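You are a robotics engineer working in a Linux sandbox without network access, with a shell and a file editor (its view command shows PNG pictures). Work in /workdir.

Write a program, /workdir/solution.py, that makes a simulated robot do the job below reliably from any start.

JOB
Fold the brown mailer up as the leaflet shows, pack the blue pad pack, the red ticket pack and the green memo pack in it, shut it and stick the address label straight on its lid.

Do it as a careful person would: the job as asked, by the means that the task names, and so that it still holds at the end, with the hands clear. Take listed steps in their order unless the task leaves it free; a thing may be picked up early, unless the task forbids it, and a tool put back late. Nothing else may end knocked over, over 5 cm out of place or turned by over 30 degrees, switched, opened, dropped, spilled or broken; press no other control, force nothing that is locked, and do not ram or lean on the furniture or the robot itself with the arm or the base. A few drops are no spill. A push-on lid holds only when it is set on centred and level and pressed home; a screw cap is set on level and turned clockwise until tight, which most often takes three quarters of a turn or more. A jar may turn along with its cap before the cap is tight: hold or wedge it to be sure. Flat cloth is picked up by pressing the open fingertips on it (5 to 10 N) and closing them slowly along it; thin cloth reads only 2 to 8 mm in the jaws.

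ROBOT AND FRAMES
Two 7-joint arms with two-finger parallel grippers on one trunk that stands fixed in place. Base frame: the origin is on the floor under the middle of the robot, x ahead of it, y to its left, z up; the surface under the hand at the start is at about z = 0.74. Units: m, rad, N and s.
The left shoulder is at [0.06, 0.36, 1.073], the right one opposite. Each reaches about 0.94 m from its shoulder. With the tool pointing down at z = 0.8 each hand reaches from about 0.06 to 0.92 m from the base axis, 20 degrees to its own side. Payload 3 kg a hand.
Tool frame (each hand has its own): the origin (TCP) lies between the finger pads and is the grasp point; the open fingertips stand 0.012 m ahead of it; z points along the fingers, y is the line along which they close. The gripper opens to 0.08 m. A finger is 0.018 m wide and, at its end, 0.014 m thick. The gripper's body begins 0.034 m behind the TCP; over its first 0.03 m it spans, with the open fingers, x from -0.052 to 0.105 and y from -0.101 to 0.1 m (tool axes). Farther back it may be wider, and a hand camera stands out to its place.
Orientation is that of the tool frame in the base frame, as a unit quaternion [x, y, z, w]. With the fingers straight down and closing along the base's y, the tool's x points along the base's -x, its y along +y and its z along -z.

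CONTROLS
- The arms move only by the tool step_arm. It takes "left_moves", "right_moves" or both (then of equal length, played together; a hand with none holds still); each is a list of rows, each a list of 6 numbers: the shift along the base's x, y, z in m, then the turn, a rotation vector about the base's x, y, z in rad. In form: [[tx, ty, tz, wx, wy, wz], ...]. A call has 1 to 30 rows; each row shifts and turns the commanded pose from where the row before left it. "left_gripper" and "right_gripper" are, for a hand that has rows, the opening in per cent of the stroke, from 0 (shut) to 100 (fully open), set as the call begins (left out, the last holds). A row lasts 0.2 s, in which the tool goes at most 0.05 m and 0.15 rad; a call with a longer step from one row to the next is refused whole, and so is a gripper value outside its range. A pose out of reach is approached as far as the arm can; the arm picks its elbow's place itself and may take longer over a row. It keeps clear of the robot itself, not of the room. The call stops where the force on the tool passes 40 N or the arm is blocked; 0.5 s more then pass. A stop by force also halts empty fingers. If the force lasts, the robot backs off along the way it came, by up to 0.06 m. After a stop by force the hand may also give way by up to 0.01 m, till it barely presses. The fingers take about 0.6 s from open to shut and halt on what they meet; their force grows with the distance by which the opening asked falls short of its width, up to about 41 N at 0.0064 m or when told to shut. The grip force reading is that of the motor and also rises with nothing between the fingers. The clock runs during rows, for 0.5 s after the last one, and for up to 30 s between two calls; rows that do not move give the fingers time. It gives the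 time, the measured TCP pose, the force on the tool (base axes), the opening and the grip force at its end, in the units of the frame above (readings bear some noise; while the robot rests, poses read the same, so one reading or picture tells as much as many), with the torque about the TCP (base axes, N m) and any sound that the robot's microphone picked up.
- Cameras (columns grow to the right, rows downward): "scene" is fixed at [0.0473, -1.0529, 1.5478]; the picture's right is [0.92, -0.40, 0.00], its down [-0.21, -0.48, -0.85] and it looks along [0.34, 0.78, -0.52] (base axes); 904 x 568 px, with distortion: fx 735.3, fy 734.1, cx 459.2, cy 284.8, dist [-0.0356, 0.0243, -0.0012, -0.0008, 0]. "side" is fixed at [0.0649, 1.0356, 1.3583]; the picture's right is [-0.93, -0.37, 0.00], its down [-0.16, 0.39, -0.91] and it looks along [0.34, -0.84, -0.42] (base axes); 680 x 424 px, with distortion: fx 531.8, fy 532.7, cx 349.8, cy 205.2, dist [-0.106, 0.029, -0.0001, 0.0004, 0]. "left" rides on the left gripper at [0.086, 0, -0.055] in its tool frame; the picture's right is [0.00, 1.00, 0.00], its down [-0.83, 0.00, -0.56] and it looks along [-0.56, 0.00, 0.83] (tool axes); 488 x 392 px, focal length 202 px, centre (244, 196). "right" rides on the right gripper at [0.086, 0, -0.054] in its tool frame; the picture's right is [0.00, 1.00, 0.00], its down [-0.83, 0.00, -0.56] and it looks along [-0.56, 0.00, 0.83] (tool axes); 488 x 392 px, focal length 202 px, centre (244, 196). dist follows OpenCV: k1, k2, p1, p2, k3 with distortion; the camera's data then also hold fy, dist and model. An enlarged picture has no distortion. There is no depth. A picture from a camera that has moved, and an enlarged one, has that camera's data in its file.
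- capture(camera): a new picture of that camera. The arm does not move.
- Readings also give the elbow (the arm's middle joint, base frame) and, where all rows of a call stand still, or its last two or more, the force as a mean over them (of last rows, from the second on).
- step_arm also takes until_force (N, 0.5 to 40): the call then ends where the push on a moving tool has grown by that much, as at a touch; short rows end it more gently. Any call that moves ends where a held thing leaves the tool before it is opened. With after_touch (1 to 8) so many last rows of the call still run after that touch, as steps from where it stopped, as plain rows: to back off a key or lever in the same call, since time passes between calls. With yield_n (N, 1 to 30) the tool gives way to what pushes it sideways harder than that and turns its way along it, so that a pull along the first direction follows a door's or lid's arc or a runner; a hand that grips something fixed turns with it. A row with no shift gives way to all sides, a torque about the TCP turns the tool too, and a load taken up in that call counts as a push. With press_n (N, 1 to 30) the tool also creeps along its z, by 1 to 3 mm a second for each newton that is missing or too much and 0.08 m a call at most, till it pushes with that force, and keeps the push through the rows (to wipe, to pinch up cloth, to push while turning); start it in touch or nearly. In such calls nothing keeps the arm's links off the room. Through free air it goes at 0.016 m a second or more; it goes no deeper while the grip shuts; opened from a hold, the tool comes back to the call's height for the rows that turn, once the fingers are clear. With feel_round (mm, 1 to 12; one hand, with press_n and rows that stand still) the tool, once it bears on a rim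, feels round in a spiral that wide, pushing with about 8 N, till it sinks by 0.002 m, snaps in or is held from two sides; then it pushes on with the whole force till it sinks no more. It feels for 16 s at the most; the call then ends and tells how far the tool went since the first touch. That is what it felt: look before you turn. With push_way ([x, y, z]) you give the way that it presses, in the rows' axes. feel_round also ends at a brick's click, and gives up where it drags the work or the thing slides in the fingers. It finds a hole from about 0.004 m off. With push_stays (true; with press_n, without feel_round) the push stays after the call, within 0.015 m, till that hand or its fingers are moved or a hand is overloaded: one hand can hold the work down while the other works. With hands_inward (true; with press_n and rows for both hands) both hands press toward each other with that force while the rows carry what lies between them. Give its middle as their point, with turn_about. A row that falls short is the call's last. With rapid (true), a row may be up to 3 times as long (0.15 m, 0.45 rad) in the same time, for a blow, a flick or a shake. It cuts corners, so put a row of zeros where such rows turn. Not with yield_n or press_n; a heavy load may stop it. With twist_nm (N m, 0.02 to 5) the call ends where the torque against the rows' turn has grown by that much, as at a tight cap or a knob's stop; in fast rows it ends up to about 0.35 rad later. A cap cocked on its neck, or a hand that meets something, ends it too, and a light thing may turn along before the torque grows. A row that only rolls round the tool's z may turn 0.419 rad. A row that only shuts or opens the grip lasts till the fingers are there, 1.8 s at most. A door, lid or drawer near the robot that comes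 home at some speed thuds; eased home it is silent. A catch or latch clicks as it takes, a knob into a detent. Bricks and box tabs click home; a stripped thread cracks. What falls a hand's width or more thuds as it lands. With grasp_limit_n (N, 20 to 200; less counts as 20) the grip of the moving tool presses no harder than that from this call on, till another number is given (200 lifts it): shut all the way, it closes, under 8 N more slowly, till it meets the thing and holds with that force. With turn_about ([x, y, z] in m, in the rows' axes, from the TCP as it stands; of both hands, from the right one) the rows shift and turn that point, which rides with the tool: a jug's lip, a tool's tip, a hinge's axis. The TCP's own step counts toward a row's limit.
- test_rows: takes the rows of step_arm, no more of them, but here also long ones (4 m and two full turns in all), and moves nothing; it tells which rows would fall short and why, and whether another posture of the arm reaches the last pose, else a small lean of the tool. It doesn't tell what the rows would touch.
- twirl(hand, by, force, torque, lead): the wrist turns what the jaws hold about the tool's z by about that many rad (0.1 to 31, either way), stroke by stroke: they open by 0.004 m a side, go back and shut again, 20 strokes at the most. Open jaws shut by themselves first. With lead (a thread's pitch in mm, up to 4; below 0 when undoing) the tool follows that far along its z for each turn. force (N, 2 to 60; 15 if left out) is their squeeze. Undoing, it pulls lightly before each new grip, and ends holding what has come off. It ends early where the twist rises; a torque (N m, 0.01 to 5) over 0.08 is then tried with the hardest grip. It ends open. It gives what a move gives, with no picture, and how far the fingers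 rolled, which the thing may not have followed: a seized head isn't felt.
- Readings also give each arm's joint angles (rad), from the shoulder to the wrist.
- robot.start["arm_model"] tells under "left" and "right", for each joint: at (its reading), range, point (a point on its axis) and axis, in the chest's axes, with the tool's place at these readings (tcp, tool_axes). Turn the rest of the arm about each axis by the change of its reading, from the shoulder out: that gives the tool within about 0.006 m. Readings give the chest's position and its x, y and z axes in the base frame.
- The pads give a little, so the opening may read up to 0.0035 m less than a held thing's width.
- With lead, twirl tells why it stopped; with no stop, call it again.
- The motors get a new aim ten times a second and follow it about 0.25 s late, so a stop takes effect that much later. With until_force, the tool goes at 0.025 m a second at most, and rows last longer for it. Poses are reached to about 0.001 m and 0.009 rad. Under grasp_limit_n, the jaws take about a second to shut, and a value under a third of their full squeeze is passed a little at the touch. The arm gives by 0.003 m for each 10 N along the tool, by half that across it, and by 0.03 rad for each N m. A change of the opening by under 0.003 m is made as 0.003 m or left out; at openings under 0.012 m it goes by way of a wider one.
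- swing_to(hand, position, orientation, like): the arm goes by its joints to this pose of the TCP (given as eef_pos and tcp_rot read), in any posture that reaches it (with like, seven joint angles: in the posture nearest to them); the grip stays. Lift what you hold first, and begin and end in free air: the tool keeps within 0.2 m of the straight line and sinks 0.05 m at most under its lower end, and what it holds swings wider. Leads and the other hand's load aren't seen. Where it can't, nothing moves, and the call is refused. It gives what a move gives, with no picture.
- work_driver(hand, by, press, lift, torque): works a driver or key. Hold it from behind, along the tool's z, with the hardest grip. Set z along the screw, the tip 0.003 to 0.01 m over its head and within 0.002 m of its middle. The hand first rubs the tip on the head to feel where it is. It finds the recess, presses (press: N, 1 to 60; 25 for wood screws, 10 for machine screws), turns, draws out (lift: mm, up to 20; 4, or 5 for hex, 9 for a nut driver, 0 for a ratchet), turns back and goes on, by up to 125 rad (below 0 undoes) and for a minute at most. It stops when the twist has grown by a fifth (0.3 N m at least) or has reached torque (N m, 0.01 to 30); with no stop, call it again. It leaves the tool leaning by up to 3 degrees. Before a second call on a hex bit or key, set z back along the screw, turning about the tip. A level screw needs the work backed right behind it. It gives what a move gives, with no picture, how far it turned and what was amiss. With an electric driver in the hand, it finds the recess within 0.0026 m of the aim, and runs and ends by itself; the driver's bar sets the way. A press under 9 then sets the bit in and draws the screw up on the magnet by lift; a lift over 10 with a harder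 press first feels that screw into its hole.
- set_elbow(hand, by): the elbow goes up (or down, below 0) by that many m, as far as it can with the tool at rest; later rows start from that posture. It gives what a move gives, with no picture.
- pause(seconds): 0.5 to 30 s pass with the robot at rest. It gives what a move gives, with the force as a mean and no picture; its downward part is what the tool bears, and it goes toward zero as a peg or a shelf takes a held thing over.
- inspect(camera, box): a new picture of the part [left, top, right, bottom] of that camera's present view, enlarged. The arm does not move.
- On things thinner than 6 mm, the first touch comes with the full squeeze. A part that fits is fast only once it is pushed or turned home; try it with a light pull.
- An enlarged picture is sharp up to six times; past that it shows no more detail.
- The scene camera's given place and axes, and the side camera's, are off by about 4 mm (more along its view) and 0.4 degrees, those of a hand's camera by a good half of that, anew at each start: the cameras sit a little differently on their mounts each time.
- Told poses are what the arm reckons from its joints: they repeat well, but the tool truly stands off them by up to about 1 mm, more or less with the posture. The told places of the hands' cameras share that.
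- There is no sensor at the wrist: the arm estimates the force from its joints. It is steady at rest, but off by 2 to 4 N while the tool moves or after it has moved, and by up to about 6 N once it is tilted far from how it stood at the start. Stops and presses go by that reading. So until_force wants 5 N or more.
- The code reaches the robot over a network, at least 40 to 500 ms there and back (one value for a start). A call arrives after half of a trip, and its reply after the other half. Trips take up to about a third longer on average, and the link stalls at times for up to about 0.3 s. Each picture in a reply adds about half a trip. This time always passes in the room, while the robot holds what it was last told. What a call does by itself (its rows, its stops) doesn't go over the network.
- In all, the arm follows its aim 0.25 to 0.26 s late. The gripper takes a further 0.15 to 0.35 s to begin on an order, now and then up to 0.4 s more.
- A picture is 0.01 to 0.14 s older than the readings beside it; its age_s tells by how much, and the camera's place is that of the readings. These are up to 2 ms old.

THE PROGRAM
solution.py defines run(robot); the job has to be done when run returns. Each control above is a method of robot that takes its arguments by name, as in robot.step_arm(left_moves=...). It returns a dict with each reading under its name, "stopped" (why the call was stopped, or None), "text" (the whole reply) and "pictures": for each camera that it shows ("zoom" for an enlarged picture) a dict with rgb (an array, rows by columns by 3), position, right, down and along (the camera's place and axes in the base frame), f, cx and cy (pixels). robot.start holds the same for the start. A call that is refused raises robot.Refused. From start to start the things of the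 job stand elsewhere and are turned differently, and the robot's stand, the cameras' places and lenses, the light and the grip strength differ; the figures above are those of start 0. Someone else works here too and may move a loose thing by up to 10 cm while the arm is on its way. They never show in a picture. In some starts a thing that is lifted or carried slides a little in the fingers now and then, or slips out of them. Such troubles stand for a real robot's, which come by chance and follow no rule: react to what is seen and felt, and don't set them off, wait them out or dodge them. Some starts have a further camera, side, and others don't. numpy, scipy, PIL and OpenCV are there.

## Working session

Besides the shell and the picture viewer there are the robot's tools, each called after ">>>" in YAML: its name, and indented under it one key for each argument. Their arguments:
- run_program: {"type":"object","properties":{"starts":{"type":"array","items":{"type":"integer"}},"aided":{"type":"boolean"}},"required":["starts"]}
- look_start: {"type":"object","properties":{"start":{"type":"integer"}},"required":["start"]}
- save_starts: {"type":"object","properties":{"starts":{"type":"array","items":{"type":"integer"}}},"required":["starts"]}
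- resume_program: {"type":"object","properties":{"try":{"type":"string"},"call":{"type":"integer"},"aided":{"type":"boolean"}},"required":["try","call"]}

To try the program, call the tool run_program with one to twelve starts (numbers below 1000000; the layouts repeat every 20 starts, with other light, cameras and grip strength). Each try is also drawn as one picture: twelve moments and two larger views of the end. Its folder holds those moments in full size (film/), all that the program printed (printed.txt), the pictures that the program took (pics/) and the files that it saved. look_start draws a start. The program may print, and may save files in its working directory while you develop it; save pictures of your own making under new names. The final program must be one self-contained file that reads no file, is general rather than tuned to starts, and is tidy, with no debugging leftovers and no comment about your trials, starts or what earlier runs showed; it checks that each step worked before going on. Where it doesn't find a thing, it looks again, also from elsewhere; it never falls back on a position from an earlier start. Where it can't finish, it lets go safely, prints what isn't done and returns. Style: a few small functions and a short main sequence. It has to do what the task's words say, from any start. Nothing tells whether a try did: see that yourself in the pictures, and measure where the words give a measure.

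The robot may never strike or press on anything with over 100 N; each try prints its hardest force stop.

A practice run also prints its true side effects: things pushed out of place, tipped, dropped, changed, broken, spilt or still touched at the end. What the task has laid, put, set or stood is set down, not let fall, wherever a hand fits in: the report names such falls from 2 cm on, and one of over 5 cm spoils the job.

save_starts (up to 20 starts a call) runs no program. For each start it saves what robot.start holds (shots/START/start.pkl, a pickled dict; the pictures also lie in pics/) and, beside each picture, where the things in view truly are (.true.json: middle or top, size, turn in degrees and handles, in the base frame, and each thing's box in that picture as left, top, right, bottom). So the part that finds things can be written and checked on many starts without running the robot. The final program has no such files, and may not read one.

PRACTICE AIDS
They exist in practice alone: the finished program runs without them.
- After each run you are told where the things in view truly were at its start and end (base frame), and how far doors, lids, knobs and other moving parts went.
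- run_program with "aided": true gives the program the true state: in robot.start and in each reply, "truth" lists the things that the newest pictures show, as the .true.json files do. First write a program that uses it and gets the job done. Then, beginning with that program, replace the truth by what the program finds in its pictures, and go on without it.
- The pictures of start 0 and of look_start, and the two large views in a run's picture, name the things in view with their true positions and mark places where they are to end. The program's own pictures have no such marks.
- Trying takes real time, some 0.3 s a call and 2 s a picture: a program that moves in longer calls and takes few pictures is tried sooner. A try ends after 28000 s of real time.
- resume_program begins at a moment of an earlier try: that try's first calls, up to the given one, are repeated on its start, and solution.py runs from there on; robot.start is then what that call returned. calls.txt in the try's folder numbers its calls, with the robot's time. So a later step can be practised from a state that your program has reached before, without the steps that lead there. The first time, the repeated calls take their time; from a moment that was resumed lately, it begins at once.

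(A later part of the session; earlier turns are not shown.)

>>> run_program:
  starts: [202,207,209,211,212,213,215,217,218,220,225,234]

```text
start 202: the program ran to its end; ended at 1221 s after 569 calls; force stops 0; side effects: none; picture: runs/121_start202/film.png
truly, at the start (base frame, m): brown mailer middle [0.443, 0.019, 0.741], turned -109.0 degrees; blue pad pack middle [0.642, 0.255, 0.748], turned 174.0 degrees; brown mailer inside top [0.447, 0.018, 0.743], turned -109.0 degrees; red ticket pack middle [0.639, 0.143, 0.748], turned -17.0 degrees; green memo pack middle [0.401, 0.231, 0.748], turned -96.0 degrees; address label middle [0.655, -0.303, 0.816], turned -58.0 degrees; brown mailer right lid wing middle [0.574, -0.129, 0.741], turned to 0.0 degrees (shut 90.0, open 0.0); brown mailer right back ear middle [0.491, -0.106, 0.741], turned to 0.0 degrees (shut 90.0, open 0.0); brown mailer lid middle [0.606, -0.037, 0.741], turned to -0.0 degrees (shut 90.0, open 0.0); label feeder middle [0.7, -0.275, 0.777], turned -58.0 degrees; brown mailer tuck flap middle [0.683, -0.063, 0.741], turned to -0.0 degrees (shut 90.0, open 0.0); brown mailer back wall middle [0.525, -0.009, 0.741], turned to -0.0 degrees (shut 90.0, open 0.0); brown mailer left inner wall middle [0.506, 0.204, 0.741], turned to -0.0 degrees (shut 90.0, open 0.0); brown mailer right outer wall middle [0.404, -0.093, 0.741], turned to -0.0 degrees (shut 90.0, open 0.0); brown mailer left wall top middle [0.494, 0.169, 0.741], turned to -0.0 degrees (shut 90.0, open 0.0); brown mailer right wall top middle [0.392, -0.13, 0.741], turned to -0.0 degrees (shut 90.0, open 0.0)
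truly, at the end (base frame, m): brown mailer middle [0.502, 0.004, 0.741], turned -91.0 degrees; blue pad pack middle [0.503, 0.003, 0.751], turned -90.0 degrees; brown mailer inside top [0.506, 0.004, 0.743], turned -91.0 degrees; red ticket pack middle [0.503, 0.004, 0.767], turned 90.0 degrees; green memo pack middle [0.502, 0.007, 0.783], turned -92.0 degrees; address label middle [0.504, -0.016, 0.812], turned -92.0 degrees; brown mailer right wall top middle [0.501, -0.076, 0.812], turned to 90.4 degrees (shut 90.0, open 0.0); brown mailer left wall top middle [0.504, 0.084, 0.813], turned to 89.6 degrees (shut 90.0, open 0.0); brown mailer right outer wall middle [0.501, -0.08, 0.777], turned to 89.6 degrees (shut 90.0, open 0.0); brown mailer right front ear middle [0.472, -0.076, 0.776], turned to 89.5 degrees (shut 90.0, open 0.0); brown mailer right lid wing middle [0.503, -0.068, 0.784], turned to 89.6 degrees (shut 90.0, open 0.0); brown mailer left outer wall middle [0.504, 0.088, 0.777], turned to 89.6 degrees (shut 90.0, open 0.0); brown mailer left front ear middle [0.475, 0.085, 0.776], turned to 89.5 degrees (shut 90.0, open 0.0); brown mailer right inner wall middle [0.501, -0.072, 0.778], turned to 89.0 degrees (shut 90.0, open 0.0); brown mailer left lid wing middle [0.506, 0.076, 0.784], turned to 89.2 degrees (shut 90.0, open 0.0); brown mailer left inner wall middle [0.504, 0.08, 0.778], turned to 89.8 degrees (shut 90.0, open 0.0)
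truly, parts that move: brown mailer right lid wing turns from 90 (shut) to 0 (open) degrees: 0 at the start, -12.7 to 162.2 on the way, 89.6 at the end; brown mailer right back ear turns from 90 (shut) to 0 (open) degrees: 0 at the start, -18 to 168.5 on the way, 90 at the end; brown mailer lid turns from 90 (shut) to 0 (open) degrees: -0 at the start, -101.7 to 91.5 on the way, 91.5 at the end; brown mailer tuck flap turns from 90 (shut) to 0 (open) degrees: -0 at the start, -0 to 114.1 on the way, 88.1 at the end; brown mailer back wall turns from 90 (shut) to 0 (open) degrees: -0 at the start, -0 to 144.3 on the way, 91.1 at the end; brown mailer left inner wall turns from 90 (shut) to 0 (open) degrees: -0 at the start, -0 to 110.9 on the way, 89.8 at the end; brown mailer right outer wall turns from 90 (shut) to 0 (open) degrees: -0 at the start, -0 to 90.4 on the way, 89.6 at the end; brown mailer left wall top turns from 90 (shut) to 0 (open) degrees: -0 at the start, -0 to 89.9 on the way, 89.6 at the end
make room: the blue pad pack has been moved
done

start 207: the program ran to its end; ended at 1478 s after 559 calls; force stops 0; side effects: none; picture: runs/121_start207/film.png
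truly, at the start (base frame, m): brown mailer middle [0.492, -0.128, 0.741], turned -91.0 degrees; blue pad pack middle [0.752, 0.134, 0.748], turned 48.0 degrees; brown mailer inside top [0.496, -0.128, 0.743], turned -91.0 degrees; red ticket pack middle [0.393, 0.155, 0.748], turned 97.0 degrees; green memo pack middle [0.542, 0.174, 0.748], turned 7.0 degrees; address label middle [0.59, -0.323, 0.816], turned -101.0 degrees; brown mailer right outer wall middle [0.49, -0.247, 0.741], turned to -0.0 degrees (shut 90.0, open 0.0); brown mailer right wall top middle [0.489, -0.286, 0.741], turned to -0.0 degrees (shut 90.0, open 0.0); brown mailer right front ear middle [0.405, -0.23, 0.741], turned to -0.0 degrees (shut 90.0, open 0.0); brown mailer right back ear middle [0.576, -0.232, 0.741], turned to 0.0 degrees (shut 90.0, open 0.0); brown mailer right inner wall middle [0.489, -0.324, 0.741], turned to -0.0 degrees (shut 90.0, open 0.0); brown mailer front wall middle [0.405, -0.127, 0.741], turned to 0.0 degrees (shut 90.0, open 0.0); brown mailer back wall middle [0.579, -0.129, 0.741], turned to -0.0 degrees (shut 90.0, open 0.0); label feeder middle [0.642, -0.333, 0.777], turned -101.0 degrees; brown mailer right lid wing middle [0.662, -0.229, 0.741], turned to 0.0 degrees (shut 90.0, open 0.0); brown mailer lid middle [0.664, -0.131, 0.741], turned to -0.0 degrees (shut 90.0, open 0.0)
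truly, at the end (base frame, m): brown mailer middle [0.503, 0.002, 0.741], turned -91.0 degrees; blue pad pack middle [0.504, 0.0, 0.751], turned 90.0 degrees; brown mailer inside top [0.507, 0.002, 0.743], turned -91.0 degrees; red ticket pack middle [0.504, 0.001, 0.767], turned -90.0 degrees; green memo pack middle [0.504, 0.003, 0.783], turned 89.0 degrees; address label middle [0.506, -0.016, 0.812], turned -89.0 degrees; brown mailer right wall top middle [0.503, -0.078, 0.812], turned to 91.5 degrees (shut 90.0, open 0.0); brown mailer left wall top middle [0.504, 0.083, 0.813], turned to 90.3 degrees (shut 90.0, open 0.0); label feeder middle [0.642, -0.332, 0.777], turned -101.0 degrees; brown mailer right outer wall middle [0.503, -0.081, 0.777], turned to 89.6 degrees (shut 90.0, open 0.0); brown mailer right front ear middle [0.473, -0.077, 0.776], turned to 89.7 degrees (shut 90.0, open 0.0); brown mailer left outer wall middle [0.504, 0.086, 0.777], turned to 89.6 degrees (shut 90.0, open 0.0); brown mailer left front ear middle [0.475, 0.083, 0.776], turned to 89.5 degrees (shut 90.0, open 0.0); brown mailer right lid wing middle [0.505, -0.068, 0.784], turned to 93.8 degrees (shut 90.0, open 0.0); brown mailer right inner wall middle [0.503, -0.074, 0.778], turned to 88.0 degrees (shut 90.0, open 0.0); brown mailer left lid wing middle [0.506, 0.074, 0.784], turned to 90.1 degrees (shut 90.0, open 0.0)
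truly, parts that move: brown mailer right outer wall turns from 90 (shut) to 0 (open) degrees: -0 at the start, -0 to 90.3 on the way, 89.6 at the end; brown mailer right wall top turns from 90 (shut) to 0 (open) degrees: -0 at the start, -0.4 to 99.2 on the way, 91.5 at the end; brown mailer right front ear turns from 90 (shut) to 0 (open) degrees: -0 at the start, -11.7 to 153.7 on the way, 89.7 at the end; brown mailer right back ear turns from 90 (shut) to 0 (open) degrees: 0 at the start, -22.1 to 168.1 on the way, 90 at the end; brown mailer right inner wall turns from 90 (shut) to 0 (open) degrees: -0 at the start, -0 to 111.3 on the way, 88 at the end; brown mailer front wall turns from 90 (shut) to 0 (open) degrees: 0 at the start, 0 to 140.7 on the way, 89.3 at the end; brown mailer back wall turns from 90 (shut) to 0 (open) degrees: -0 at the start, -0 to 145.9 on the way, 91 at the end; brown mailer right lid wing turns from 90 (shut) to 0 (open) degrees: 0 at the start, -12.6 to 166.4 on the way, 93.8 at the end
done

start 209: the program ran to its end; ended at 1303 s after 596 calls; force stops 0; side effects: none; picture: runs/121_start209/film.png
truly, at the start (base frame, m): brown mailer middle [0.481, 0.087, 0.741], turned -123.0 degrees; blue pad pack middle [0.679, 0.35, 0.748], turned 148.0 degrees; brown mailer inside top [0.484, 0.085, 0.743], turned -123.0 degrees; red ticket pack middle [0.698, 0.238, 0.748], turned 9.0 degrees; green memo pack middle [0.413, 0.321, 0.748], turned 123.0 degrees; address label middle [0.647, -0.212, 0.816], turned -119.0 degrees; brown mailer right back ear middle [0.497, -0.046, 0.741], turned to 0.0 degrees (shut 90.0, open 0.0); brown mailer right outer wall middle [0.416, -0.013, 0.741], turned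 to -0.0 degrees (shut 90.0, open 0.0); brown mailer right wall top middle [0.395, -0.045, 0.741], turned to -0.0 degrees (shut 90.0, open 0.0); brown mailer right lid wing middle [0.572, -0.089, 0.741], turned to 0.0 degrees (shut 90.0, open 0.0); brown mailer right inner wall middle [0.375, -0.077, 0.741], turned to -0.0 degrees (shut 90.0, open 0.0); brown mailer left inner wall middle [0.587, 0.251, 0.741], turned to -0.0 degrees (shut 90.0, open 0.0); brown mailer back wall middle [0.554, 0.04, 0.741], turned to -0.0 degrees (shut 90.0, open 0.0); brown mailer left wall top middle [0.567, 0.22, 0.741], turned to -0.0 degrees (shut 90.0, open 0.0); brown mailer lid middle [0.626, -0.007, 0.741], turned to -0.0 degrees (shut 90.0, open 0.0); brown mailer left front ear middle [0.465, 0.22, 0.741], turned to -0.0 degrees (shut 90.0, open 0.0)
truly, at the end (base frame, m): brown mailer middle [0.5, -0.027, 0.741], turned -89.0 degrees; blue pad pack middle [0.5, -0.027, 0.751], turned -89.0 degrees; brown mailer inside top [0.504, -0.027, 0.743], turned -89.0 degrees; red ticket pack middle [0.499, -0.024, 0.767], turned 91.0 degrees; green memo pack middle [0.5, -0.023, 0.783], turned -89.0 degrees; address label middle [0.505, -0.046, 0.812], turned -90.0 degrees; brown mailer right wall top middle [0.501, -0.107, 0.812], turned to 91.0 degrees (shut 90.0, open 0.0); brown mailer left wall top middle [0.499, 0.054, 0.812], turned to 90.5 degrees (shut 90.0, open 0.0); brown mailer right outer wall middle [0.501, -0.11, 0.777], turned to 89.6 degrees (shut 90.0, open 0.0); brown mailer right front ear middle [0.472, -0.107, 0.776], turned to 89.8 degrees (shut 90.0, open 0.0); brown mailer right lid wing middle [0.503, -0.099, 0.784], turned to 89.7 degrees (shut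 90.0, open 0.0); brown mailer left outer wall middle [0.499, 0.057, 0.777], turned to 89.6 degrees (shut 90.0, open 0.0); brown mailer right inner wall middle [0.501, -0.103, 0.778], turned to 88.4 degrees (shut 90.0, open 0.0); brown mailer left front ear middle [0.47, 0.053, 0.776], turned to 89.5 degrees (shut 90.0, open 0.0); brown mailer left lid wing middle [0.501, 0.046, 0.784], turned to 89.2 degrees (shut 90.0, open 0.0); brown mailer right back ear middle [0.529, -0.106, 0.775], turned to 90.0 degrees (shut 90.0, open 0.0)
truly, parts that move: brown mailer right back ear turns from 90 (shut) to 0 (open) degrees: 0 at the start, -24.3 to 165.5 on the way, 90 at the end; brown mailer right outer wall turns from 90 (shut) to 0 (open) degrees: -0 at the start, -0 to 90.4 on the way, 89.6 at the end; brown mailer right wall top turns from 90 (shut) to 0 (open) degrees: -0 at the start, -0.5 to 99.2 on the way, 91 at the end; brown mailer right lid wing turns from 90 (shut) to 0 (open) degrees: 0 at the start, -12.6 to 162.7 on the way, 89.7 at the end; brown mailer right inner wall turns from 90 (shut) to 0 (open) degrees: -0 at the start, -0 to 110.8 on the way, 88.4 at the end; brown mailer left inner wall turns from 90 (shut) to 0 (open) degrees: -0 at the start, -0 to 110.3 on the way, 88.9 at the end; brown mailer back wall turns from 90 (shut) to 0 (open) degrees: -0 at the start, -0 to 146.7 on the way, 91.1 at the end; brown mailer left wall top turns from 90 (shut) to 0 (open) degrees: -0 at the start, -0 to 92.7 on the way, 90.5 at the end
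put the packs in: the blue pad pack is not in the fingers
done

start 211: the program ran to its end; ended at 1307 s after 569 calls; force stops 0; side effects: none; picture: runs/121_start211/film.png
truly, at the start (base frame, m): brown mailer middle [0.502, -0.03, 0.741], turned -108.0 degrees; blue pad pack middle [0.632, 0.301, 0.748], turned 29.0 degrees; brown mailer inside top [0.505, -0.031, 0.743], turned -108.0 degrees; red ticket pack middle [0.747, 0.2, 0.748], turned -98.0 degrees; green memo pack middle [0.419, 0.25, 0.748], turned -121.0 degrees; address label middle [0.695, -0.258, 0.816], turned -76.0 degrees; brown mailer left inner wall middle [0.563, 0.156, 0.741], turned to -0.0 degrees (shut 90.0, open 0.0); brown mailer left wall top middle [0.551, 0.12, 0.741], turned to -0.0 degrees (shut 90.0, open 0.0); brown mailer left front ear middle [0.453, 0.095, 0.741], turned to -0.0 degrees (shut 90.0, open 0.0); brown mailer left outer wall middle [0.539, 0.083, 0.741], turned to -0.0 degrees (shut 90.0, open 0.0); brown mailer right back ear middle [0.55, -0.154, 0.741], turned to 0.0 degrees (shut 90.0, open 0.0); brown mailer right lid wing middle [0.634, -0.177, 0.741], turned to 0.0 degrees (shut 90.0, open 0.0); brown mailer back wall middle [0.584, -0.057, 0.741], turned to -0.0 degrees (shut 90.0, open 0.0); brown mailer lid middle [0.665, -0.084, 0.741], turned to -0.0 degrees (shut 90.0, open 0.0); label feeder middle [0.746, -0.245, 0.777], turned -76.0 degrees; brown mailer right outer wall middle [0.464, -0.143, 0.741], turned to -0.0 degrees (shut 90.0, open 0.0)
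truly, at the end (base frame, m): brown mailer middle [0.502, 0.0, 0.741], turned -91.0 degrees; blue pad pack middle [0.501, -0.001, 0.751], turned 88.0 degrees; brown mailer inside top [0.506, 0.0, 0.743], turned -91.0 degrees; red ticket pack middle [0.501, 0.001, 0.767], turned 88.0 degrees; green memo pack middle [0.501, 0.002, 0.783], turned -92.0 degrees; address label middle [0.502, -0.016, 0.812], turned -91.0 degrees; brown mailer right wall top middle [0.5, -0.08, 0.812], turned to 90.5 degrees (shut 90.0, open 0.0); brown mailer left wall top middle [0.503, 0.08, 0.812], turned to 90.7 degrees (shut 90.0, open 0.0); brown mailer right outer wall middle [0.5, -0.083, 0.777], turned to 89.6 degrees (shut 90.0, open 0.0); brown mailer left outer wall middle [0.503, 0.084, 0.777], turned to 89.6 degrees (shut 90.0, open 0.0); brown mailer right front ear middle [0.471, -0.079, 0.776], turned to 89.5 degrees (shut 90.0, open 0.0); brown mailer right lid wing middle [0.503, -0.072, 0.784], turned to 89.2 degrees (shut 90.0, open 0.0); brown mailer left front ear middle [0.474, 0.081, 0.776], turned to 89.5 degrees (shut 90.0, open 0.0); brown mailer right inner wall middle [0.501, -0.076, 0.778], turned to 88.9 degrees (shut 90.0, open 0.0); brown mailer left lid wing middle [0.505, 0.073, 0.784], turned to 89.2 degrees (shut 90.0, open 0.0); brown mailer left inner wall middle [0.503, 0.077, 0.778], turned to 88.7 degrees (shut 90.0, open 0.0)
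truly, parts that move: brown mailer left inner wall turns from 90 (shut) to 0 (open) degrees: -0 at the start, -0 to 109.6 on the way, 88.7 at the end; brown mailer left wall top turns from 90 (shut) to 0 (open) degrees: -0 at the start, -0 to 92.6 on the way, 90.7 at the end; brown mailer left front ear turns from 90 (shut) to 0 (open) degrees: -0 at the start, -9.8 to 153.9 on the way, 89.5 at the end; brown mailer left outer wall turns from 90 (shut) to 0 (open) degrees: -0 at the start, -0 to 90.3 on the way, 89.6 at the end; brown mailer right back ear turns from 90 (shut) to 0 (open) degrees: 0 at the start, -20.2 to 168 on the way, 90 at the end; brown mailer right lid wing turns from 90 (shut) to 0 (open) degrees: 0 at the start, -11.9 to 160.4 on the way, 89.2 at the end; brown mailer back wall turns from 90 (shut) to 0 (open) degrees: -0 at the start, -0 to 145.2 on the way, 91.1 at the end; brown mailer lid turns from 90 (shut) to 0 (open) degrees: -0 at the start, -101.2 to 91.5 on the way, 91.5 at the end
make room: the blue pad pack has been moved
done

start 212: the program ran to its end; ended at 1359 s after 561 calls; force stops 0; side effects: none; picture: runs/121_start212/film.png
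truly, at the start (base frame, m): brown mailer middle [0.448, -0.084, 0.741], turned -76.0 degrees; blue pad pack middle [0.603, 0.255, 0.748], turned 27.0 degrees; brown mailer inside top [0.451, -0.083, 0.743], turned -76.0 degrees; red ticket pack middle [0.622, 0.119, 0.748], turned -177.0 degrees; green memo pack middle [0.425, 0.245, 0.748], turned 101.0 degrees; address label middle [0.662, -0.277, 0.816], turned -118.0 degrees; brown mailer right back ear middle [0.555, -0.163, 0.741], turned to 0.0 degrees (shut 90.0, open 0.0); brown mailer right outer wall middle [0.476, -0.2, 0.741], turned to -0.0 degrees (shut 90.0, open 0.0); brown mailer back wall middle [0.532, -0.063, 0.741], turned to -0.0 degrees (shut 90.0, open 0.0); brown mailer right wall top middle [0.485, -0.237, 0.741], turned to -0.0 degrees (shut 90.0, open 0.0); brown mailer right inner wall middle [0.495, -0.274, 0.741], turned to -0.0 degrees (shut 90.0, open 0.0); brown mailer right front ear middle [0.389, -0.204, 0.741], turned to -0.0 degrees (shut 90.0, open 0.0); brown mailer right lid wing middle [0.638, -0.138, 0.741], turned to 0.0 degrees (shut 90.0, open 0.0); brown mailer front wall middle [0.363, -0.105, 0.741], turned to 0.0 degrees (shut 90.0, open 0.0); brown mailer lid middle [0.615, -0.043, 0.741], turned to -0.0 degrees (shut 90.0, open 0.0); brown mailer left lid wing middle [0.591, 0.052, 0.741], turned to 0.0 degrees (shut 90.0, open 0.0)
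truly, at the end (base frame, m): brown mailer middle [0.499, 0.006, 0.741], turned -91.0 degrees; blue pad pack middle [0.499, 0.004, 0.751], turned 90.0 degrees; brown mailer inside top [0.503, 0.006, 0.743], turned -91.0 degrees; red ticket pack middle [0.498, 0.003, 0.767], turned -91.0 degrees; green memo pack middle [0.499, 0.007, 0.783], turned -92.0 degrees; address label middle [0.497, -0.011, 0.812], turned -91.0 degrees; brown mailer right wall top middle [0.498, -0.075, 0.813], turned to 89.8 degrees (shut 90.0, open 0.0); brown mailer left wall top middle [0.5, 0.086, 0.812], turned to 91.0 degrees (shut 90.0, open 0.0); brown mailer right outer wall middle [0.498, -0.078, 0.777], turned to 89.6 degrees (shut 90.0, open 0.0); brown mailer left outer wall middle [0.5, 0.089, 0.777], turned to 89.6 degrees (shut 90.0, open 0.0); brown mailer right front ear middle [0.469, -0.074, 0.776], turned to 89.5 degrees (shut 90.0, open 0.0); brown mailer left front ear middle [0.471, 0.086, 0.776], turned to 89.5 degrees (shut 90.0, open 0.0); brown mailer right lid wing middle [0.5, -0.066, 0.784], turned to 91.2 degrees (shut 90.0, open 0.0); brown mailer left lid wing middle [0.502, 0.077, 0.784], turned to 90.3 degrees (shut 90.0, open 0.0); brown mailer right inner wall middle [0.498, -0.071, 0.778], turned to 89.6 degrees (shut 90.0, open 0.0); brown mailer left inner wall middle [0.5, 0.082, 0.778], turned to 88.4 degrees (shut 90.0, open 0.0)
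truly, parts that move: brown mailer right back ear turns from 90 (shut) to 0 (open) degrees: 0 at the start, -23 to 167.2 on the way, 89.9 at the end; brown mailer right outer wall turns from 90 (shut) to 0 (open) degrees: -0 at the start, -0 to 90.4 on the way, 89.6 at the end; brown mailer back wall turns from 90 (shut) to 0 (open) degrees: -0 at the start, -0 to 146.2 on the way, 91.1 at the end; brown mailer right wall top turns from 90 (shut) to 0 (open) degrees: -0 at the start, -0.4 to 98.7 on the way, 89.8 at the end; brown mailer right inner wall turns from 90 (shut) to 0 (open) degrees: -0 at the start, -0 to 119.8 on the way, 89.6 at the end; brown mailer right front ear turns from 90 (shut) to 0 (open) degrees: -0 at the start, -11.6 to 150.3 on the way, 89.5 at the end; brown mailer right lid wing turns from 90 (shut) to 0 (open) degrees: 0 at the start, -12.5 to 164 on the way, 91.2 at the end; brown mailer front wall turns from 90 (shut) to 0 (open) degrees: 0 at the start, 0 to 140.7 on the way, 89.3 at the end
done

start 213: the program ran to its end; ended at 1369 s after 584 calls; force stops 0; side effects: none; picture: runs/121_start213/film.png
truly, at the start (base frame, m): brown mailer middle [0.482, -0.123, 0.741], turned -90.0 degrees; blue pad pack middle [0.568, 0.219, 0.748], turned 45.0 degrees; brown mailer inside top [0.486, -0.123, 0.743], turned -90.0 degrees; red ticket pack middle [0.665, 0.099, 0.748], turned -166.0 degrees; green memo pack middle [0.38, 0.184, 0.748], turned 84.0 degrees; address label middle [0.566, -0.334, 0.816], turned -83.0 degrees; brown mailer left inner wall middle [0.483, 0.073, 0.741], turned to -0.0 degrees (shut 90.0, open 0.0); brown mailer left wall top middle [0.483, 0.035, 0.741], turned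 to -0.0 degrees (shut 90.0, open 0.0); label feeder middle [0.619, -0.328, 0.777], turned -83.0 degrees; brown mailer right outer wall middle [0.482, -0.242, 0.741], turned to -0.0 degrees (shut 90.0, open 0.0); brown mailer left outer wall middle [0.483, -0.004, 0.741], turned to -0.0 degrees (shut 90.0, open 0.0); brown mailer right wall top middle [0.481, -0.281, 0.741], turned to -0.0 degrees (shut 90.0, open 0.0); brown mailer right back ear middle [0.567, -0.226, 0.741], turned to 0.0 degrees (shut 90.0, open 0.0); brown mailer right inner wall middle [0.481, -0.319, 0.741], turned to -0.0 degrees (shut 90.0, open 0.0); brown mailer left back ear middle [0.568, -0.021, 0.741], turned to 0.0 degrees (shut 90.0, open 0.0); brown mailer right front ear middle [0.396, -0.225, 0.741], turned to -0.0 degrees (shut 90.0, open 0.0)
truly, at the end (base frame, m): brown mailer middle [0.504, 0.005, 0.741], turned -91.0 degrees; blue pad pack middle [0.505, 0.003, 0.751], turned 90.0 degrees; brown mailer inside top [0.508, 0.005, 0.743], turned -91.0 degrees; red ticket pack middle [0.504, 0.003, 0.767], turned -91.0 degrees; green memo pack middle [0.503, 0.009, 0.783], turned 89.0 degrees; address label middle [0.504, -0.015, 0.812], turned -91.0 degrees; label feeder middle [0.619, -0.328, 0.777], turned -83.0 degrees; brown mailer right wall top middle [0.502, -0.075, 0.813], turned to 89.3 degrees (shut 90.0, open 0.0); brown mailer left wall top middle [0.505, 0.085, 0.813], turned to 89.7 degrees (shut 90.0, open 0.0); brown mailer right outer wall middle [0.502, -0.078, 0.777], turned to 89.6 degrees (shut 90.0, open 0.0); brown mailer right front ear middle [0.473, -0.075, 0.776], turned to 89.5 degrees (shut 90.0, open 0.0); brown mailer left outer wall middle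 [0.505, 0.089, 0.777], turned to 89.6 degrees (shut 90.0, open 0.0); brown mailer right lid wing middle [0.505, -0.066, 0.784], turned to 91.7 degrees (shut 90.0, open 0.0); brown mailer left front ear middle [0.475, 0.086, 0.776], turned to 89.5 degrees (shut 90.0, open 0.0); brown mailer right inner wall middle [0.503, -0.071, 0.778], turned to 90.1 degrees (shut 90.0, open 0.0); brown mailer left lid wing middle [0.507, 0.077, 0.784], turned to 89.2 degrees (shut 90.0, open 0.0)
truly, parts that move: brown mailer left inner wall turns from 90 (shut) to 0 (open) degrees: -0 at the start, -0 to 112.2 on the way, 89.7 at the end; brown mailer left wall top turns from 90 (shut) to 0 (open) degrees: -0 at the start, -0 to 89.7 on the way, 89.7 at the end; brown mailer right outer wall turns from 90 (shut) to 0 (open) degrees: -0 at the start, -0.1 to 90.4 on the way, 89.6 at the end; brown mailer left outer wall turns from 90 (shut) to 0 (open) degrees: -0 at the start, -0.1 to 90.4 on the way, 89.6 at the end; brown mailer right wall top turns from 90 (shut) to 0 (open) degrees: -0 at the start, -0.4 to 98.4 on the way, 89.3 at the end; brown mailer right back ear turns from 90 (shut) to 0 (open) degrees: 0 at the start, -16.8 to 167.4 on the way, 90 at the end; brown mailer right inner wall turns from 90 (shut) to 0 (open) degrees: -0 at the start, -0 to 119.3 on the way, 90.1 at the end; brown mailer left back ear turns from 90 (shut) to 0 (open) degrees: 0 at the start, -16.8 to 151.5 on the way, 89.5 at the end
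done

start 215: the program ran to its end; ended at 1325 s after 589 calls; force stops 2, the hardest at 40 N; side effects: none; picture: runs/121_start215/film.png
truly, at the start (base frame, m): brown mailer middle [0.445, -0.061, 0.741], turned -69.0 degrees; blue pad pack middle [0.685, 0.262, 0.748], turned -55.0 degrees; brown mailer inside top [0.449, -0.059, 0.743], turned -69.0 degrees; red ticket pack middle [0.642, 0.143, 0.748], turned -6.0 degrees; green memo pack middle [0.424, 0.239, 0.748], turned 132.0 degrees; address label middle [0.626, -0.341, 0.816], turned -85.0 degrees; label feeder middle [0.679, -0.336, 0.777], turned -85.0 degrees; brown mailer right inner wall middle [0.515, -0.243, 0.741], turned to -0.0 degrees (shut 90.0, open 0.0); brown mailer right wall top middle [0.502, -0.208, 0.741], turned to -0.0 degrees (shut 90.0, open 0.0); brown mailer right back ear middle [0.562, -0.126, 0.741], turned to 0.0 degrees (shut 90.0, open 0.0); brown mailer left inner wall middle [0.376, 0.122, 0.741], turned to -0.0 degrees (shut 90.0, open 0.0); brown mailer right lid wing middle [0.641, -0.091, 0.741], turned to 0.0 degrees (shut 90.0, open 0.0); brown mailer right outer wall middle [0.488, -0.172, 0.741], turned to -0.0 degrees (shut 90.0, open 0.0); brown mailer left lid wing middle [0.571, 0.092, 0.741], turned to 0.0 degrees (shut 90.0, open 0.0); brown mailer left back ear middle [0.489, 0.066, 0.741], turned to 0.0 degrees (shut 90.0, open 0.0); brown mailer left wall top middle [0.389, 0.087, 0.741], turned to -0.0 degrees (shut 90.0, open 0.0)
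truly, at the end (base frame, m): brown mailer middle [0.502, 0.004, 0.741], turned -91.0 degrees; blue pad pack middle [0.502, 0.004, 0.751], turned -92.0 degrees; brown mailer inside top [0.506, 0.004, 0.743], turned -91.0 degrees; red ticket pack middle [0.502, 0.003, 0.767], turned 88.0 degrees; green memo pack middle [0.501, 0.005, 0.783], turned -92.0 degrees; address label middle [0.499, -0.014, 0.812], turned -90.0 degrees; brown mailer right wall top middle [0.501, -0.076, 0.813], turned to 89.3 degrees (shut 90.0, open 0.0); brown mailer left wall top middle [0.503, 0.084, 0.812], turned to 90.4 degrees (shut 90.0, open 0.0); brown mailer left outer wall middle [0.503, 0.088, 0.777], turned to 89.6 degrees (shut 90.0, open 0.0); brown mailer right outer wall middle [0.501, -0.079, 0.777], turned to 89.6 degrees (shut 90.0, open 0.0); brown mailer left front ear middle [0.473, 0.085, 0.776], turned to 89.5 degrees (shut 90.0, open 0.0); brown mailer right front ear middle [0.472, -0.076, 0.776], turned to 89.7 degrees (shut 90.0, open 0.0); brown mailer left lid wing middle [0.505, 0.076, 0.784], turned to 90.4 degrees (shut 90.0, open 0.0); brown mailer right lid wing middle [0.503, -0.067, 0.784], turned to 92.1 degrees (shut 90.0, open 0.0); brown mailer left inner wall middle [0.503, 0.081, 0.778], turned to 89.0 degrees (shut 90.0, open 0.0); brown mailer right inner wall middle [0.501, -0.072, 0.778], turned to 90.1 degrees (shut 90.0, open 0.0)
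truly, parts that move: brown mailer right inner wall turns from 90 (shut) to 0 (open) degrees: -0 at the start, -0 to 119.1 on the way, 90.1 at the end; brown mailer right wall top turns from 90 (shut) to 0 (open) degrees: -0 at the start, -0.4 to 98.8 on the way, 89.3 at the end; brown mailer right back ear turns from 90 (shut) to 0 (open) degrees: 0 at the start, -19.2 to 167.8 on the way, 90 at the end; brown mailer left inner wall turns from 90 (shut) to 0 (open) degrees: -0 at the start, -0 to 110.6 on the way, 89 at the end; brown mailer right lid wing turns from 90 (shut) to 0 (open) degrees: 0 at the start, -12.6 to 166.7 on the way, 92.1 at the end; brown mailer right outer wall turns from 90 (shut) to 0 (open) degrees: -0 at the start, -0 to 90.4 on the way, 89.6 at the end; brown mailer left lid wing turns from 90 (shut) to 0 (open) degrees: 0 at the start, -1.4 to 163.1 on the way, 90.4 at the end; brown mailer left back ear turns from 90 (shut) to 0 (open) degrees: 0 at the start, -19.2 to 151.7 on the way, 89.5 at the end
raise the front wall: the fold "front" stands at 99 degrees
done

start 217: the program ran to its end; ended at 1465 s after 623 calls; force stops 2, the hardest at 42 N; side effects: none; picture: runs/121_start217/film.png
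truly, at the start (base frame, m): brown mailer middle [0.378, -0.078, 0.741], turned -77.0 degrees; blue pad pack middle [0.481, 0.238, 0.748], turned 97.0 degrees; brown mailer inside top [0.382, -0.077, 0.743], turned -77.0 degrees; red ticket pack middle [0.626, 0.241, 0.748], turned -139.0 degrees; green memo pack middle [0.359, 0.246, 0.748], turned -127.0 degrees; address label middle [0.51, -0.332, 0.816], turned -68.0 degrees; brown mailer right lid wing middle [0.568, -0.133, 0.741], turned to 0.0 degrees (shut 90.0, open 0.0); label feeder middle [0.559, -0.312, 0.777], turned -68.0 degrees; brown mailer left lid wing middle [0.522, 0.057, 0.741], turned to 0.0 degrees (shut 90.0, open 0.0); mailer leaflet middle [0.821, -0.083, 0.873], turned -80.0 degrees; brown mailer right back ear middle [0.485, -0.158, 0.741], turned to 0.0 degrees (shut 90.0, open 0.0); brown mailer left back ear middle [0.437, 0.042, 0.741], turned to 0.0 degrees (shut 90.0, open 0.0); brown mailer left inner wall middle [0.333, 0.113, 0.741], turned to -0.0 degrees (shut 90.0, open 0.0); brown mailer lid middle [0.546, -0.038, 0.741], turned to -0.0 degrees (shut 90.0, open 0.0); brown mailer tuck flap middle [0.625, -0.019, 0.741], turned to -0.0 degrees (shut 90.0, open 0.0); brown mailer left wall top middle [0.341, 0.076, 0.741], turned to -0.0 degrees (shut 90.0, open 0.0)
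truly, at the end (base frame, m): brown mailer middle [0.504, 0.002, 0.741], turned -91.0 degrees; blue pad pack middle [0.504, 0.005, 0.751], turned -90.0 degrees; brown mailer inside top [0.508, 0.002, 0.743], turned -91.0 degrees; red ticket pack middle [0.504, 0.006, 0.767], turned -90.0 degrees; green memo pack middle [0.504, 0.008, 0.783], turned -90.0 degrees; address label middle [0.507, -0.016, 0.812], turned -90.0 degrees; label feeder middle [0.559, -0.312, 0.777], turned -68.0 degrees; brown mailer right wall top middle [0.504, -0.078, 0.813], turned to 90.1 degrees (shut 90.0, open 0.0); brown mailer left wall top middle [0.505, 0.082, 0.812], turned to 90.6 degrees (shut 90.0, open 0.0); brown mailer right outer wall middle [0.503, -0.081, 0.777], turned to 89.6 degrees (shut 90.0, open 0.0); brown mailer left outer wall middle [0.505, 0.086, 0.777], turned to 89.6 degrees (shut 90.0, open 0.0); brown mailer right front ear middle [0.474, -0.078, 0.776], turned to 89.5 degrees (shut 90.0, open 0.0); brown mailer left front ear middle [0.476, 0.082, 0.776], turned to 89.5 degrees (shut 90.0, open 0.0); brown mailer right lid wing middle [0.506, -0.069, 0.784], turned to 91.7 degrees (shut 90.0, open 0.0); brown mailer left lid wing middle [0.507, 0.074, 0.784], turned to 89.2 degrees (shut 90.0, open 0.0); brown mailer right inner wall middle [0.504, -0.074, 0.778], turned to 89.3 degrees (shut 90.0, open 0.0)
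truly, parts that move: brown mailer right lid wing turns from 90 (shut) to 0 (open) degrees: 0 at the start, -11.8 to 164.7 on the way, 91.7 at the end; brown mailer left lid wing turns from 90 (shut) to 0 (open) degrees: 0 at the start, -1.5 to 158 on the way, 89.2 at the end; brown mailer right back ear turns from 90 (shut) to 0 (open) degrees: 0 at the start, -19 to 167.2 on the way, 90 at the end; brown mailer left back ear turns from 90 (shut) to 0 (open) degrees: 0 at the start, -19 to 151.8 on the way, 89.5 at the end; brown mailer left inner wall turns from 90 (shut) to 0 (open) degrees: -0 at the start, -0 to 109.6 on the way, 88.9 at the end; brown mailer lid turns from 90 (shut) to 0 (open) degrees: -0 at the start, -102.9 to 91.5 on the way, 91.5 at the end; brown mailer tuck flap turns from 90 (shut) to 0 (open) degrees: -0 at the start, -0 to 114.1 on the way, 88.1 at the end; brown mailer left wall top turns from 90 (shut) to 0 (open) degrees: -0 at the start, -0 to 92 on the way, 90.6 at the end
raise the back wall: right hand: stopped in row 5 (right hand): the force on the tool passed its limit at 42 N (the readings are from after the stop); the commanded pose is now the measured one
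done

start 218: the program ran to its end; ended at 1239 s after 562 calls; force stops 0; side effects: none; picture: runs/121_start218/film.png
truly, at the start (base frame, m): brown mailer middle [0.395, -0.028, 0.741], turned -95.0 degrees; blue pad pack middle [0.601, 0.227, 0.748], turned -161.0 degrees; brown mailer inside top [0.399, -0.029, 0.743], turned -95.0 degrees; red ticket pack middle [0.578, 0.139, 0.748], turned 178.0 degrees; green memo pack middle [0.365, 0.236, 0.748], turned -151.0 degrees; address label middle [0.562, -0.269, 0.816], turned -122.0 degrees; label feeder middle [0.606, -0.298, 0.777], turned -122.0 degrees; brown mailer right lid wing middle [0.558, -0.14, 0.741], turned to 0.0 degrees (shut 90.0, open 0.0); brown mailer right back ear middle [0.472, -0.138, 0.741], turned to 0.0 degrees (shut 90.0, open 0.0); brown mailer lid middle [0.567, -0.043, 0.741], turned to -0.0 degrees (shut 90.0, open 0.0); brown mailer back wall middle [0.482, -0.036, 0.741], turned to -0.0 degrees (shut 90.0, open 0.0); brown mailer tuck flap middle [0.648, -0.049, 0.741], turned to -0.0 degrees (shut 90.0, open 0.0); brown mailer right outer wall middle [0.385, -0.147, 0.741], turned to -0.0 degrees (shut 90.0, open 0.0); brown mailer right wall top middle [0.382, -0.186, 0.741], turned to -0.0 degrees (shut 90.0, open 0.0); brown mailer right inner wall middle [0.379, -0.224, 0.741], turned to -0.0 degrees (shut 90.0, open 0.0); brown mailer left lid wing middle [0.574, 0.055, 0.741], turned to 0.0 degrees (shut 90.0, open 0.0)
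truly, at the end (base frame, m): brown mailer middle [0.502, -0.017, 0.741], turned -93.0 degrees; blue pad pack middle [0.503, -0.019, 0.751], turned -92.0 degrees; brown mailer inside top [0.506, -0.017, 0.743], turned -93.0 degrees; red ticket pack middle [0.502, -0.016, 0.767], turned -93.0 degrees; green memo pack middle [0.503, -0.015, 0.783], turned -93.0 degrees; address label middle [0.502, -0.036, 0.812], turned -93.0 degrees; label feeder middle [0.606, -0.298, 0.777], turned -122.0 degrees; brown mailer right wall top middle [0.498, -0.097, 0.812], turned to 90.8 degrees (shut 90.0, open 0.0); brown mailer left wall top middle [0.505, 0.063, 0.813], turned to 89.9 degrees (shut 90.0, open 0.0); brown mailer right outer wall middle [0.498, -0.101, 0.777], turned to 89.6 degrees (shut 90.0, open 0.0); brown mailer left outer wall middle [0.506, 0.066, 0.777], turned to 89.6 degrees (shut 90.0, open 0.0); brown mailer left front ear middle [0.476, 0.064, 0.776], turned to 89.5 degrees (shut 90.0, open 0.0); brown mailer right front ear middle [0.469, -0.096, 0.776], turned to 89.5 degrees (shut 90.0, open 0.0); brown mailer right lid wing middle [0.501, -0.088, 0.784], turned to 92.8 degrees (shut 90.0, open 0.0); brown mailer right inner wall middle [0.498, -0.093, 0.778], turned to 88.6 degrees (shut 90.0, open 0.0); brown mailer left lid wing middle [0.507, 0.054, 0.784], turned to 90.5 degrees (shut 90.0, open 0.0)
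truly, parts that move: brown mailer right lid wing turns from 90 (shut) to 0 (open) degrees: 0 at the start, -13 to 167.4 on the way, 92.8 at the end; brown mailer right back ear turns from 90 (shut) to 0 (open) degrees: 0 at the start, -14.9 to 168 on the way, 90 at the end; brown mailer lid turns from 90 (shut) to 0 (open) degrees: -0 at the start, -100.8 to 91.5 on the way, 91.5 at the end; brown mailer back wall turns from 90 (shut) to 0 (open) degrees: -0 at the start, -0 to 143.4 on the way, 91.1 at the end; brown mailer tuck flap turns from 90 (shut) to 0 (open) degrees: -0 at the start, -0 to 115.4 on the way, 88.1 at the end; brown mailer right outer wall turns from 90 (shut) to 0 (open) degrees: -0 at the start, -0 to 90.4 on the way, 89.6 at the end; brown mailer right wall top turns from 90 (shut) to 0 (open) degrees: -0 at the start, -0.4 to 98.1 on the way, 90.8 at the end; brown mailer right inner wall turns from 90 (shut) to 0 (open) degrees: -0 at the start, -0 to 112.4 on the way, 88.6 at the end
make room: the blue pad pack has been moved
done

start 220: the program ran to its end; ended at 1399 s after 638 calls; force stops 1, the hardest at 48 N; side effects: none; picture: runs/121_start220/film.png
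truly, at the start (base frame, m): brown mailer middle [0.364, -0.102, 0.741], turned -110.0 degrees; blue pad pack middle [0.436, 0.201, 0.748], turned 97.0 degrees; brown mailer inside top [0.367, -0.104, 0.743], turned -110.0 degrees; red ticket pack middle [0.604, 0.192, 0.748], turned 84.0 degrees; green memo pack middle [0.326, 0.205, 0.748], turned 75.0 degrees; address label middle [0.532, -0.34, 0.816], turned -80.0 degrees; label feeder middle [0.584, -0.33, 0.777], turned -80.0 degrees; brown mailer tuck flap middle [0.603, -0.188, 0.741], turned to -0.0 degrees (shut 90.0, open 0.0); brown mailer lid middle [0.526, -0.161, 0.741], turned to -0.0 degrees (shut 90.0, open 0.0); brown mailer right lid wing middle [0.492, -0.253, 0.741], turned to 0.0 degrees (shut 90.0, open 0.0); brown mailer left lid wing middle [0.558, -0.068, 0.741], turned to 0.0 degrees (shut 90.0, open 0.0); brown mailer left inner wall middle [0.43, 0.082, 0.741], turned to -0.0 degrees (shut 90.0, open 0.0); brown mailer back wall middle [0.446, -0.132, 0.741], turned to -0.0 degrees (shut 90.0, open 0.0); brown mailer left wall top middle [0.417, 0.046, 0.741], turned to -0.0 degrees (shut 90.0, open 0.0); brown mailer right back ear middle [0.409, -0.228, 0.741], turned to 0.0 degrees (shut 90.0, open 0.0); mailer leaflet middle [0.866, -0.062, 0.873], turned -86.0 degrees
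truly, at the end (base frame, m): brown mailer middle [0.5, -0.006, 0.741], turned -92.0 degrees; blue pad pack middle [0.501, -0.005, 0.751], turned -91.0 degrees; brown mailer inside top [0.504, -0.006, 0.743], turned -92.0 degrees; red ticket pack middle [0.501, -0.003, 0.767], turned 89.0 degrees; green memo pack middle [0.501, -0.002, 0.783], turned 88.0 degrees; address label middle [0.501, -0.025, 0.812], turned -92.0 degrees; label feeder middle [0.584, -0.33, 0.777], turned -80.0 degrees; brown mailer right wall top middle [0.498, -0.086, 0.813], turned to 87.9 degrees (shut 90.0, open 0.0); brown mailer left wall top middle [0.502, 0.075, 0.812], turned to 90.5 degrees (shut 90.0, open 0.0); brown mailer right outer wall middle [0.497, -0.089, 0.777], turned to 89.6 degrees (shut 90.0, open 0.0); brown mailer right front ear middle [0.468, -0.085, 0.776], turned to 89.6 degrees (shut 90.0, open 0.0); brown mailer left outer wall middle [0.503, 0.078, 0.777], turned to 89.6 degrees (shut 90.0, open 0.0); brown mailer left front ear middle [0.473, 0.075, 0.776], turned to 89.4 degrees (shut 90.0, open 0.0); brown mailer right inner wall middle [0.498, -0.082, 0.778], turned to 91.6 degrees (shut 90.0, open 0.0); brown mailer right lid wing middle [0.5, -0.073, 0.785], turned to 99.0 degrees (shut 90.0, open 0.0); brown mailer left lid wing middle [0.504, 0.067, 0.784], turned to 89.2 degrees (shut 90.0, open 0.0)
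truly, parts that move: brown mailer tuck flap turns from 90 (shut) to 0 (open) degrees: -0 at the start, -0 to 114.4 on the way, 88.1 at the end; brown mailer lid turns from 90 (shut) to 0 (open) degrees: -0 at the start, -102.7 to 91.5 on the way, 91.5 at the end; brown mailer right lid wing turns from 90 (shut) to 0 (open) degrees: 0 at the start, -12.2 to 168.5 on the way, 99 at the end; brown mailer left lid wing turns from 90 (shut) to 0 (open) degrees: 0 at the start, -0.4 to 160.4 on the way, 89.2 at the end; brown mailer left inner wall turns from 90 (shut) to 0 (open) degrees: -0 at the start, -0 to 109.3 on the way, 89 at the end; brown mailer back wall turns from 90 (shut) to 0 (open) degrees: -0 at the start, -0 to 145.5 on the way, 91.1 at the end; brown mailer left wall top turns from 90 (shut) to 0 (open) degrees: -0 at the start, -0 to 90.7 on the way, 90.5 at the end; brown mailer right back ear turns from 90 (shut) to 0 (open) degrees: 0 at the start, -21.1 to 166.3 on the way, 90 at the end
close the right side: the right side wall did not lock
fold the right wing: the fold "right wing" stands at 38 degrees
done

start 225: the program ran to its end; ended at 1407 s after 544 calls; force stops 0; side effects: none; picture: runs/121_start225/film.png
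truly, at the start (base frame, m): brown mailer middle [0.409, 0.103, 0.741], turned -94.0 degrees; blue pad pack middle [0.614, 0.412, 0.748], turned -138.0 degrees; brown mailer inside top [0.413, 0.103, 0.743], turned -94.0 degrees; red ticket pack middle [0.605, 0.283, 0.748], turned 180.0 degrees; green memo pack middle [0.392, 0.375, 0.748], turned 18.0 degrees; address label middle [0.559, -0.188, 0.816], turned -75.0 degrees; brown mailer left inner wall middle [0.422, 0.298, 0.741], turned to -0.0 degrees (shut 90.0, open 0.0); brown mailer left wall top middle [0.419, 0.261, 0.741], turned to -0.0 degrees (shut 90.0, open 0.0); brown mailer right wall top middle [0.398, -0.054, 0.741], turned to -0.0 degrees (shut 90.0, open 0.0); brown mailer right outer wall middle [0.401, -0.016, 0.741], turned to -0.0 degrees (shut 90.0, open 0.0); brown mailer right inner wall middle [0.396, -0.092, 0.741], turned to -0.0 degrees (shut 90.0, open 0.0); brown mailer left outer wall middle [0.417, 0.222, 0.741], turned to -0.0 degrees (shut 90.0, open 0.0); brown mailer right back ear middle [0.487, -0.005, 0.741], turned to 0.0 degrees (shut 90.0, open 0.0); brown mailer right front ear middle [0.317, 0.006, 0.741], turned to -0.0 degrees (shut 90.0, open 0.0); brown mailer left front ear middle [0.33, 0.211, 0.741], turned to -0.0 degrees (shut 90.0, open 0.0); brown mailer left back ear middle [0.501, 0.2, 0.741], turned to 0.0 degrees (shut 90.0, open 0.0)
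truly, at the end (base frame, m): brown mailer middle [0.502, 0.02, 0.741], turned -91.0 degrees; blue pad pack middle [0.503, 0.019, 0.751], turned -93.0 degrees; brown mailer inside top [0.506, 0.02, 0.743], turned -91.0 degrees; red ticket pack middle [0.503, 0.022, 0.767], turned -91.0 degrees; green memo pack middle [0.505, 0.022, 0.783], turned 89.0 degrees; address label middle [0.499, 0.003, 0.812], turned -91.0 degrees; brown mailer right wall top middle [0.5, -0.06, 0.813], turned to 90.3 degrees (shut 90.0, open 0.0); label feeder middle [0.611, -0.174, 0.777], turned -75.0 degrees; brown mailer left wall top middle [0.504, 0.1, 0.812], turned to 90.9 degrees (shut 90.0, open 0.0); brown mailer right outer wall middle [0.5, -0.063, 0.777], turned to 89.6 degrees (shut 90.0, open 0.0); brown mailer left outer wall middle [0.504, 0.104, 0.777], turned to 89.6 degrees (shut 90.0, open 0.0); brown mailer left front ear middle [0.475, 0.101, 0.776], turned to 89.5 degrees (shut 90.0, open 0.0); brown mailer right front ear middle [0.471, -0.059, 0.776], turned to 89.5 degrees (shut 90.0, open 0.0); brown mailer left lid wing middle [0.506, 0.092, 0.784], turned to 90.3 degrees (shut 90.0, open 0.0); brown mailer right inner wall middle [0.501, -0.056, 0.778], turned to 89.1 degrees (shut 90.0, open 0.0); brown mailer right lid wing middle [0.503, -0.05, 0.784], turned to 95.0 degrees (shut 90.0, open 0.0)
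truly, parts that move: brown mailer left inner wall turns from 90 (shut) to 0 (open) degrees: -0 at the start, -0 to 110.9 on the way, 88.6 at the end; brown mailer left wall top turns from 90 (shut) to 0 (open) degrees: -0 at the start, -0 to 92.8 on the way, 90.9 at the end; brown mailer right wall top turns from 90 (shut) to 0 (open) degrees: -0 at the start, -0.4 to 98.4 on the way, 90.3 at the end; brown mailer right outer wall turns from 90 (shut) to 0 (open) degrees: -0 at the start, -0 to 90.4 on the way, 89.6 at the end; brown mailer right inner wall turns from 90 (shut) to 0 (open) degrees: -0 at the start, -0 to 110.9 on the way, 89.1 at the end; brown mailer left outer wall turns from 90 (shut) to 0 (open) degrees: -0 at the start, -0.1 to 90.3 on the way, 89.6 at the end; brown mailer right back ear turns from 90 (shut) to 0 (open) degrees: 0 at the start, -20.7 to 168.7 on the way, 90 at the end; brown mailer right front ear turns from 90 (shut) to 0 (open) degrees: -0 at the start, -12.5 to 151.1 on the way, 89.5 at the end
done

start 234: the program ran to its end; ended at 1256 s after 564 calls; force stops 1, the hardest at 46 N; side effects: none; picture: runs/121_start234/film.png
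truly, at the start (base frame, m): brown mailer middle [0.396, 0.057, 0.741], turned -75.0 degrees; blue pad pack middle [0.641, 0.353, 0.748], turned 23.0 degrees; brown mailer inside top [0.4, 0.058, 0.743], turned -75.0 degrees; red ticket pack middle [0.596, 0.252, 0.748], turned 165.0 degrees; green memo pack middle [0.391, 0.344, 0.748], turned 71.0 degrees; address label middle [0.574, -0.165, 0.816], turned -111.0 degrees; brown mailer right back ear middle [0.505, -0.02, 0.741], turned to 0.0 degrees (shut 90.0, open 0.0); brown mailer right outer wall middle [0.427, -0.058, 0.741], turned to -0.0 degrees (shut 90.0, open 0.0); brown mailer right wall top middle [0.437, -0.095, 0.741], turned to -0.0 degrees (shut 90.0, open 0.0); brown mailer right inner wall middle [0.447, -0.132, 0.741], turned to -0.0 degrees (shut 90.0, open 0.0); brown mailer left inner wall middle [0.346, 0.246, 0.741], turned to -0.0 degrees (shut 90.0, open 0.0); brown mailer right lid wing middle [0.587, 0.007, 0.741], turned to 0.0 degrees (shut 90.0, open 0.0); label feeder middle [0.623, -0.184, 0.777], turned -111.0 degrees; brown mailer left wall top middle [0.355, 0.21, 0.741], turned to -0.0 degrees (shut 90.0, open 0.0); brown mailer back wall middle [0.48, 0.08, 0.741], turned to -0.0 degrees (shut 90.0, open 0.0); brown mailer right front ear middle [0.34, -0.064, 0.741], turned to -0.0 degrees (shut 90.0, open 0.0)
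truly, at the end (base frame, m): brown mailer middle [0.505, 0.023, 0.741], turned -90.0 degrees; blue pad pack middle [0.504, 0.023, 0.751], turned 90.0 degrees; brown mailer inside top [0.509, 0.023, 0.743], turned -90.0 degrees; red ticket pack middle [0.504, 0.024, 0.767], turned -90.0 degrees; green memo pack middle [0.503, 0.027, 0.783], turned 89.0 degrees; address label middle [0.507, 0.005, 0.812], turned -89.0 degrees; brown mailer right wall top middle [0.504, -0.057, 0.812], turned to 90.6 degrees (shut 90.0, open 0.0); label feeder middle [0.623, -0.184, 0.777], turned -111.0 degrees; brown mailer left wall top middle [0.505, 0.103, 0.812], turned to 90.5 degrees (shut 90.0, open 0.0); brown mailer right outer wall middle [0.504, -0.061, 0.777], turned to 89.6 degrees (shut 90.0, open 0.0); brown mailer right front ear middle [0.475, -0.057, 0.776], turned to 89.5 degrees (shut 90.0, open 0.0); brown mailer left outer wall middle [0.505, 0.106, 0.777], turned to 89.6 degrees (shut 90.0, open 0.0); brown mailer right lid wing middle [0.507, -0.048, 0.784], turned to 91.7 degrees (shut 90.0, open 0.0); brown mailer right inner wall middle [0.504, -0.053, 0.778], turned to 88.8 degrees (shut 90.0, open 0.0); brown mailer left front ear middle [0.476, 0.103, 0.776], turned to 89.5 degrees (shut 90.0, open 0.0); brown mailer left lid wing middle [0.507, 0.095, 0.784], turned to 89.2 degrees (shut 90.0, open 0.0)
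truly, parts that move: brown mailer right back ear turns from 90 (shut) to 0 (open) degrees: 0 at the start, -19.7 to 166.5 on the way, 89.6 at the end; brown mailer right outer wall turns from 90 (shut) to 0 (open) degrees: -0 at the start, -0 to 90.4 on the way, 89.6 at the end; brown mailer right wall top turns from 90 (shut) to 0 (open) degrees: -0 at the start, -0.4 to 98.9 on the way, 90.6 at the end; brown mailer right inner wall turns from 90 (shut) to 0 (open) degrees: -0 at the start, -0 to 115.5 on the way, 88.8 at the end; brown mailer left inner wall turns from 90 (shut) to 0 (open) degrees: -0 at the start, -0 to 110.7 on the way, 88.9 at the end; brown mailer right lid wing turns from 90 (shut) to 0 (open) degrees: 0 at the start, -12.4 to 165.9 on the way, 91.7 at the end; brown mailer left wall top turns from 90 (shut) to 0 (open) degrees: -0 at the start, -0 to 92.4 on the way, 90.5 at the end; brown mailer back wall turns from 90 (shut) to 0 (open) degrees: -0 at the start, -0 to 145 on the way, 91.1 at the end
done
```

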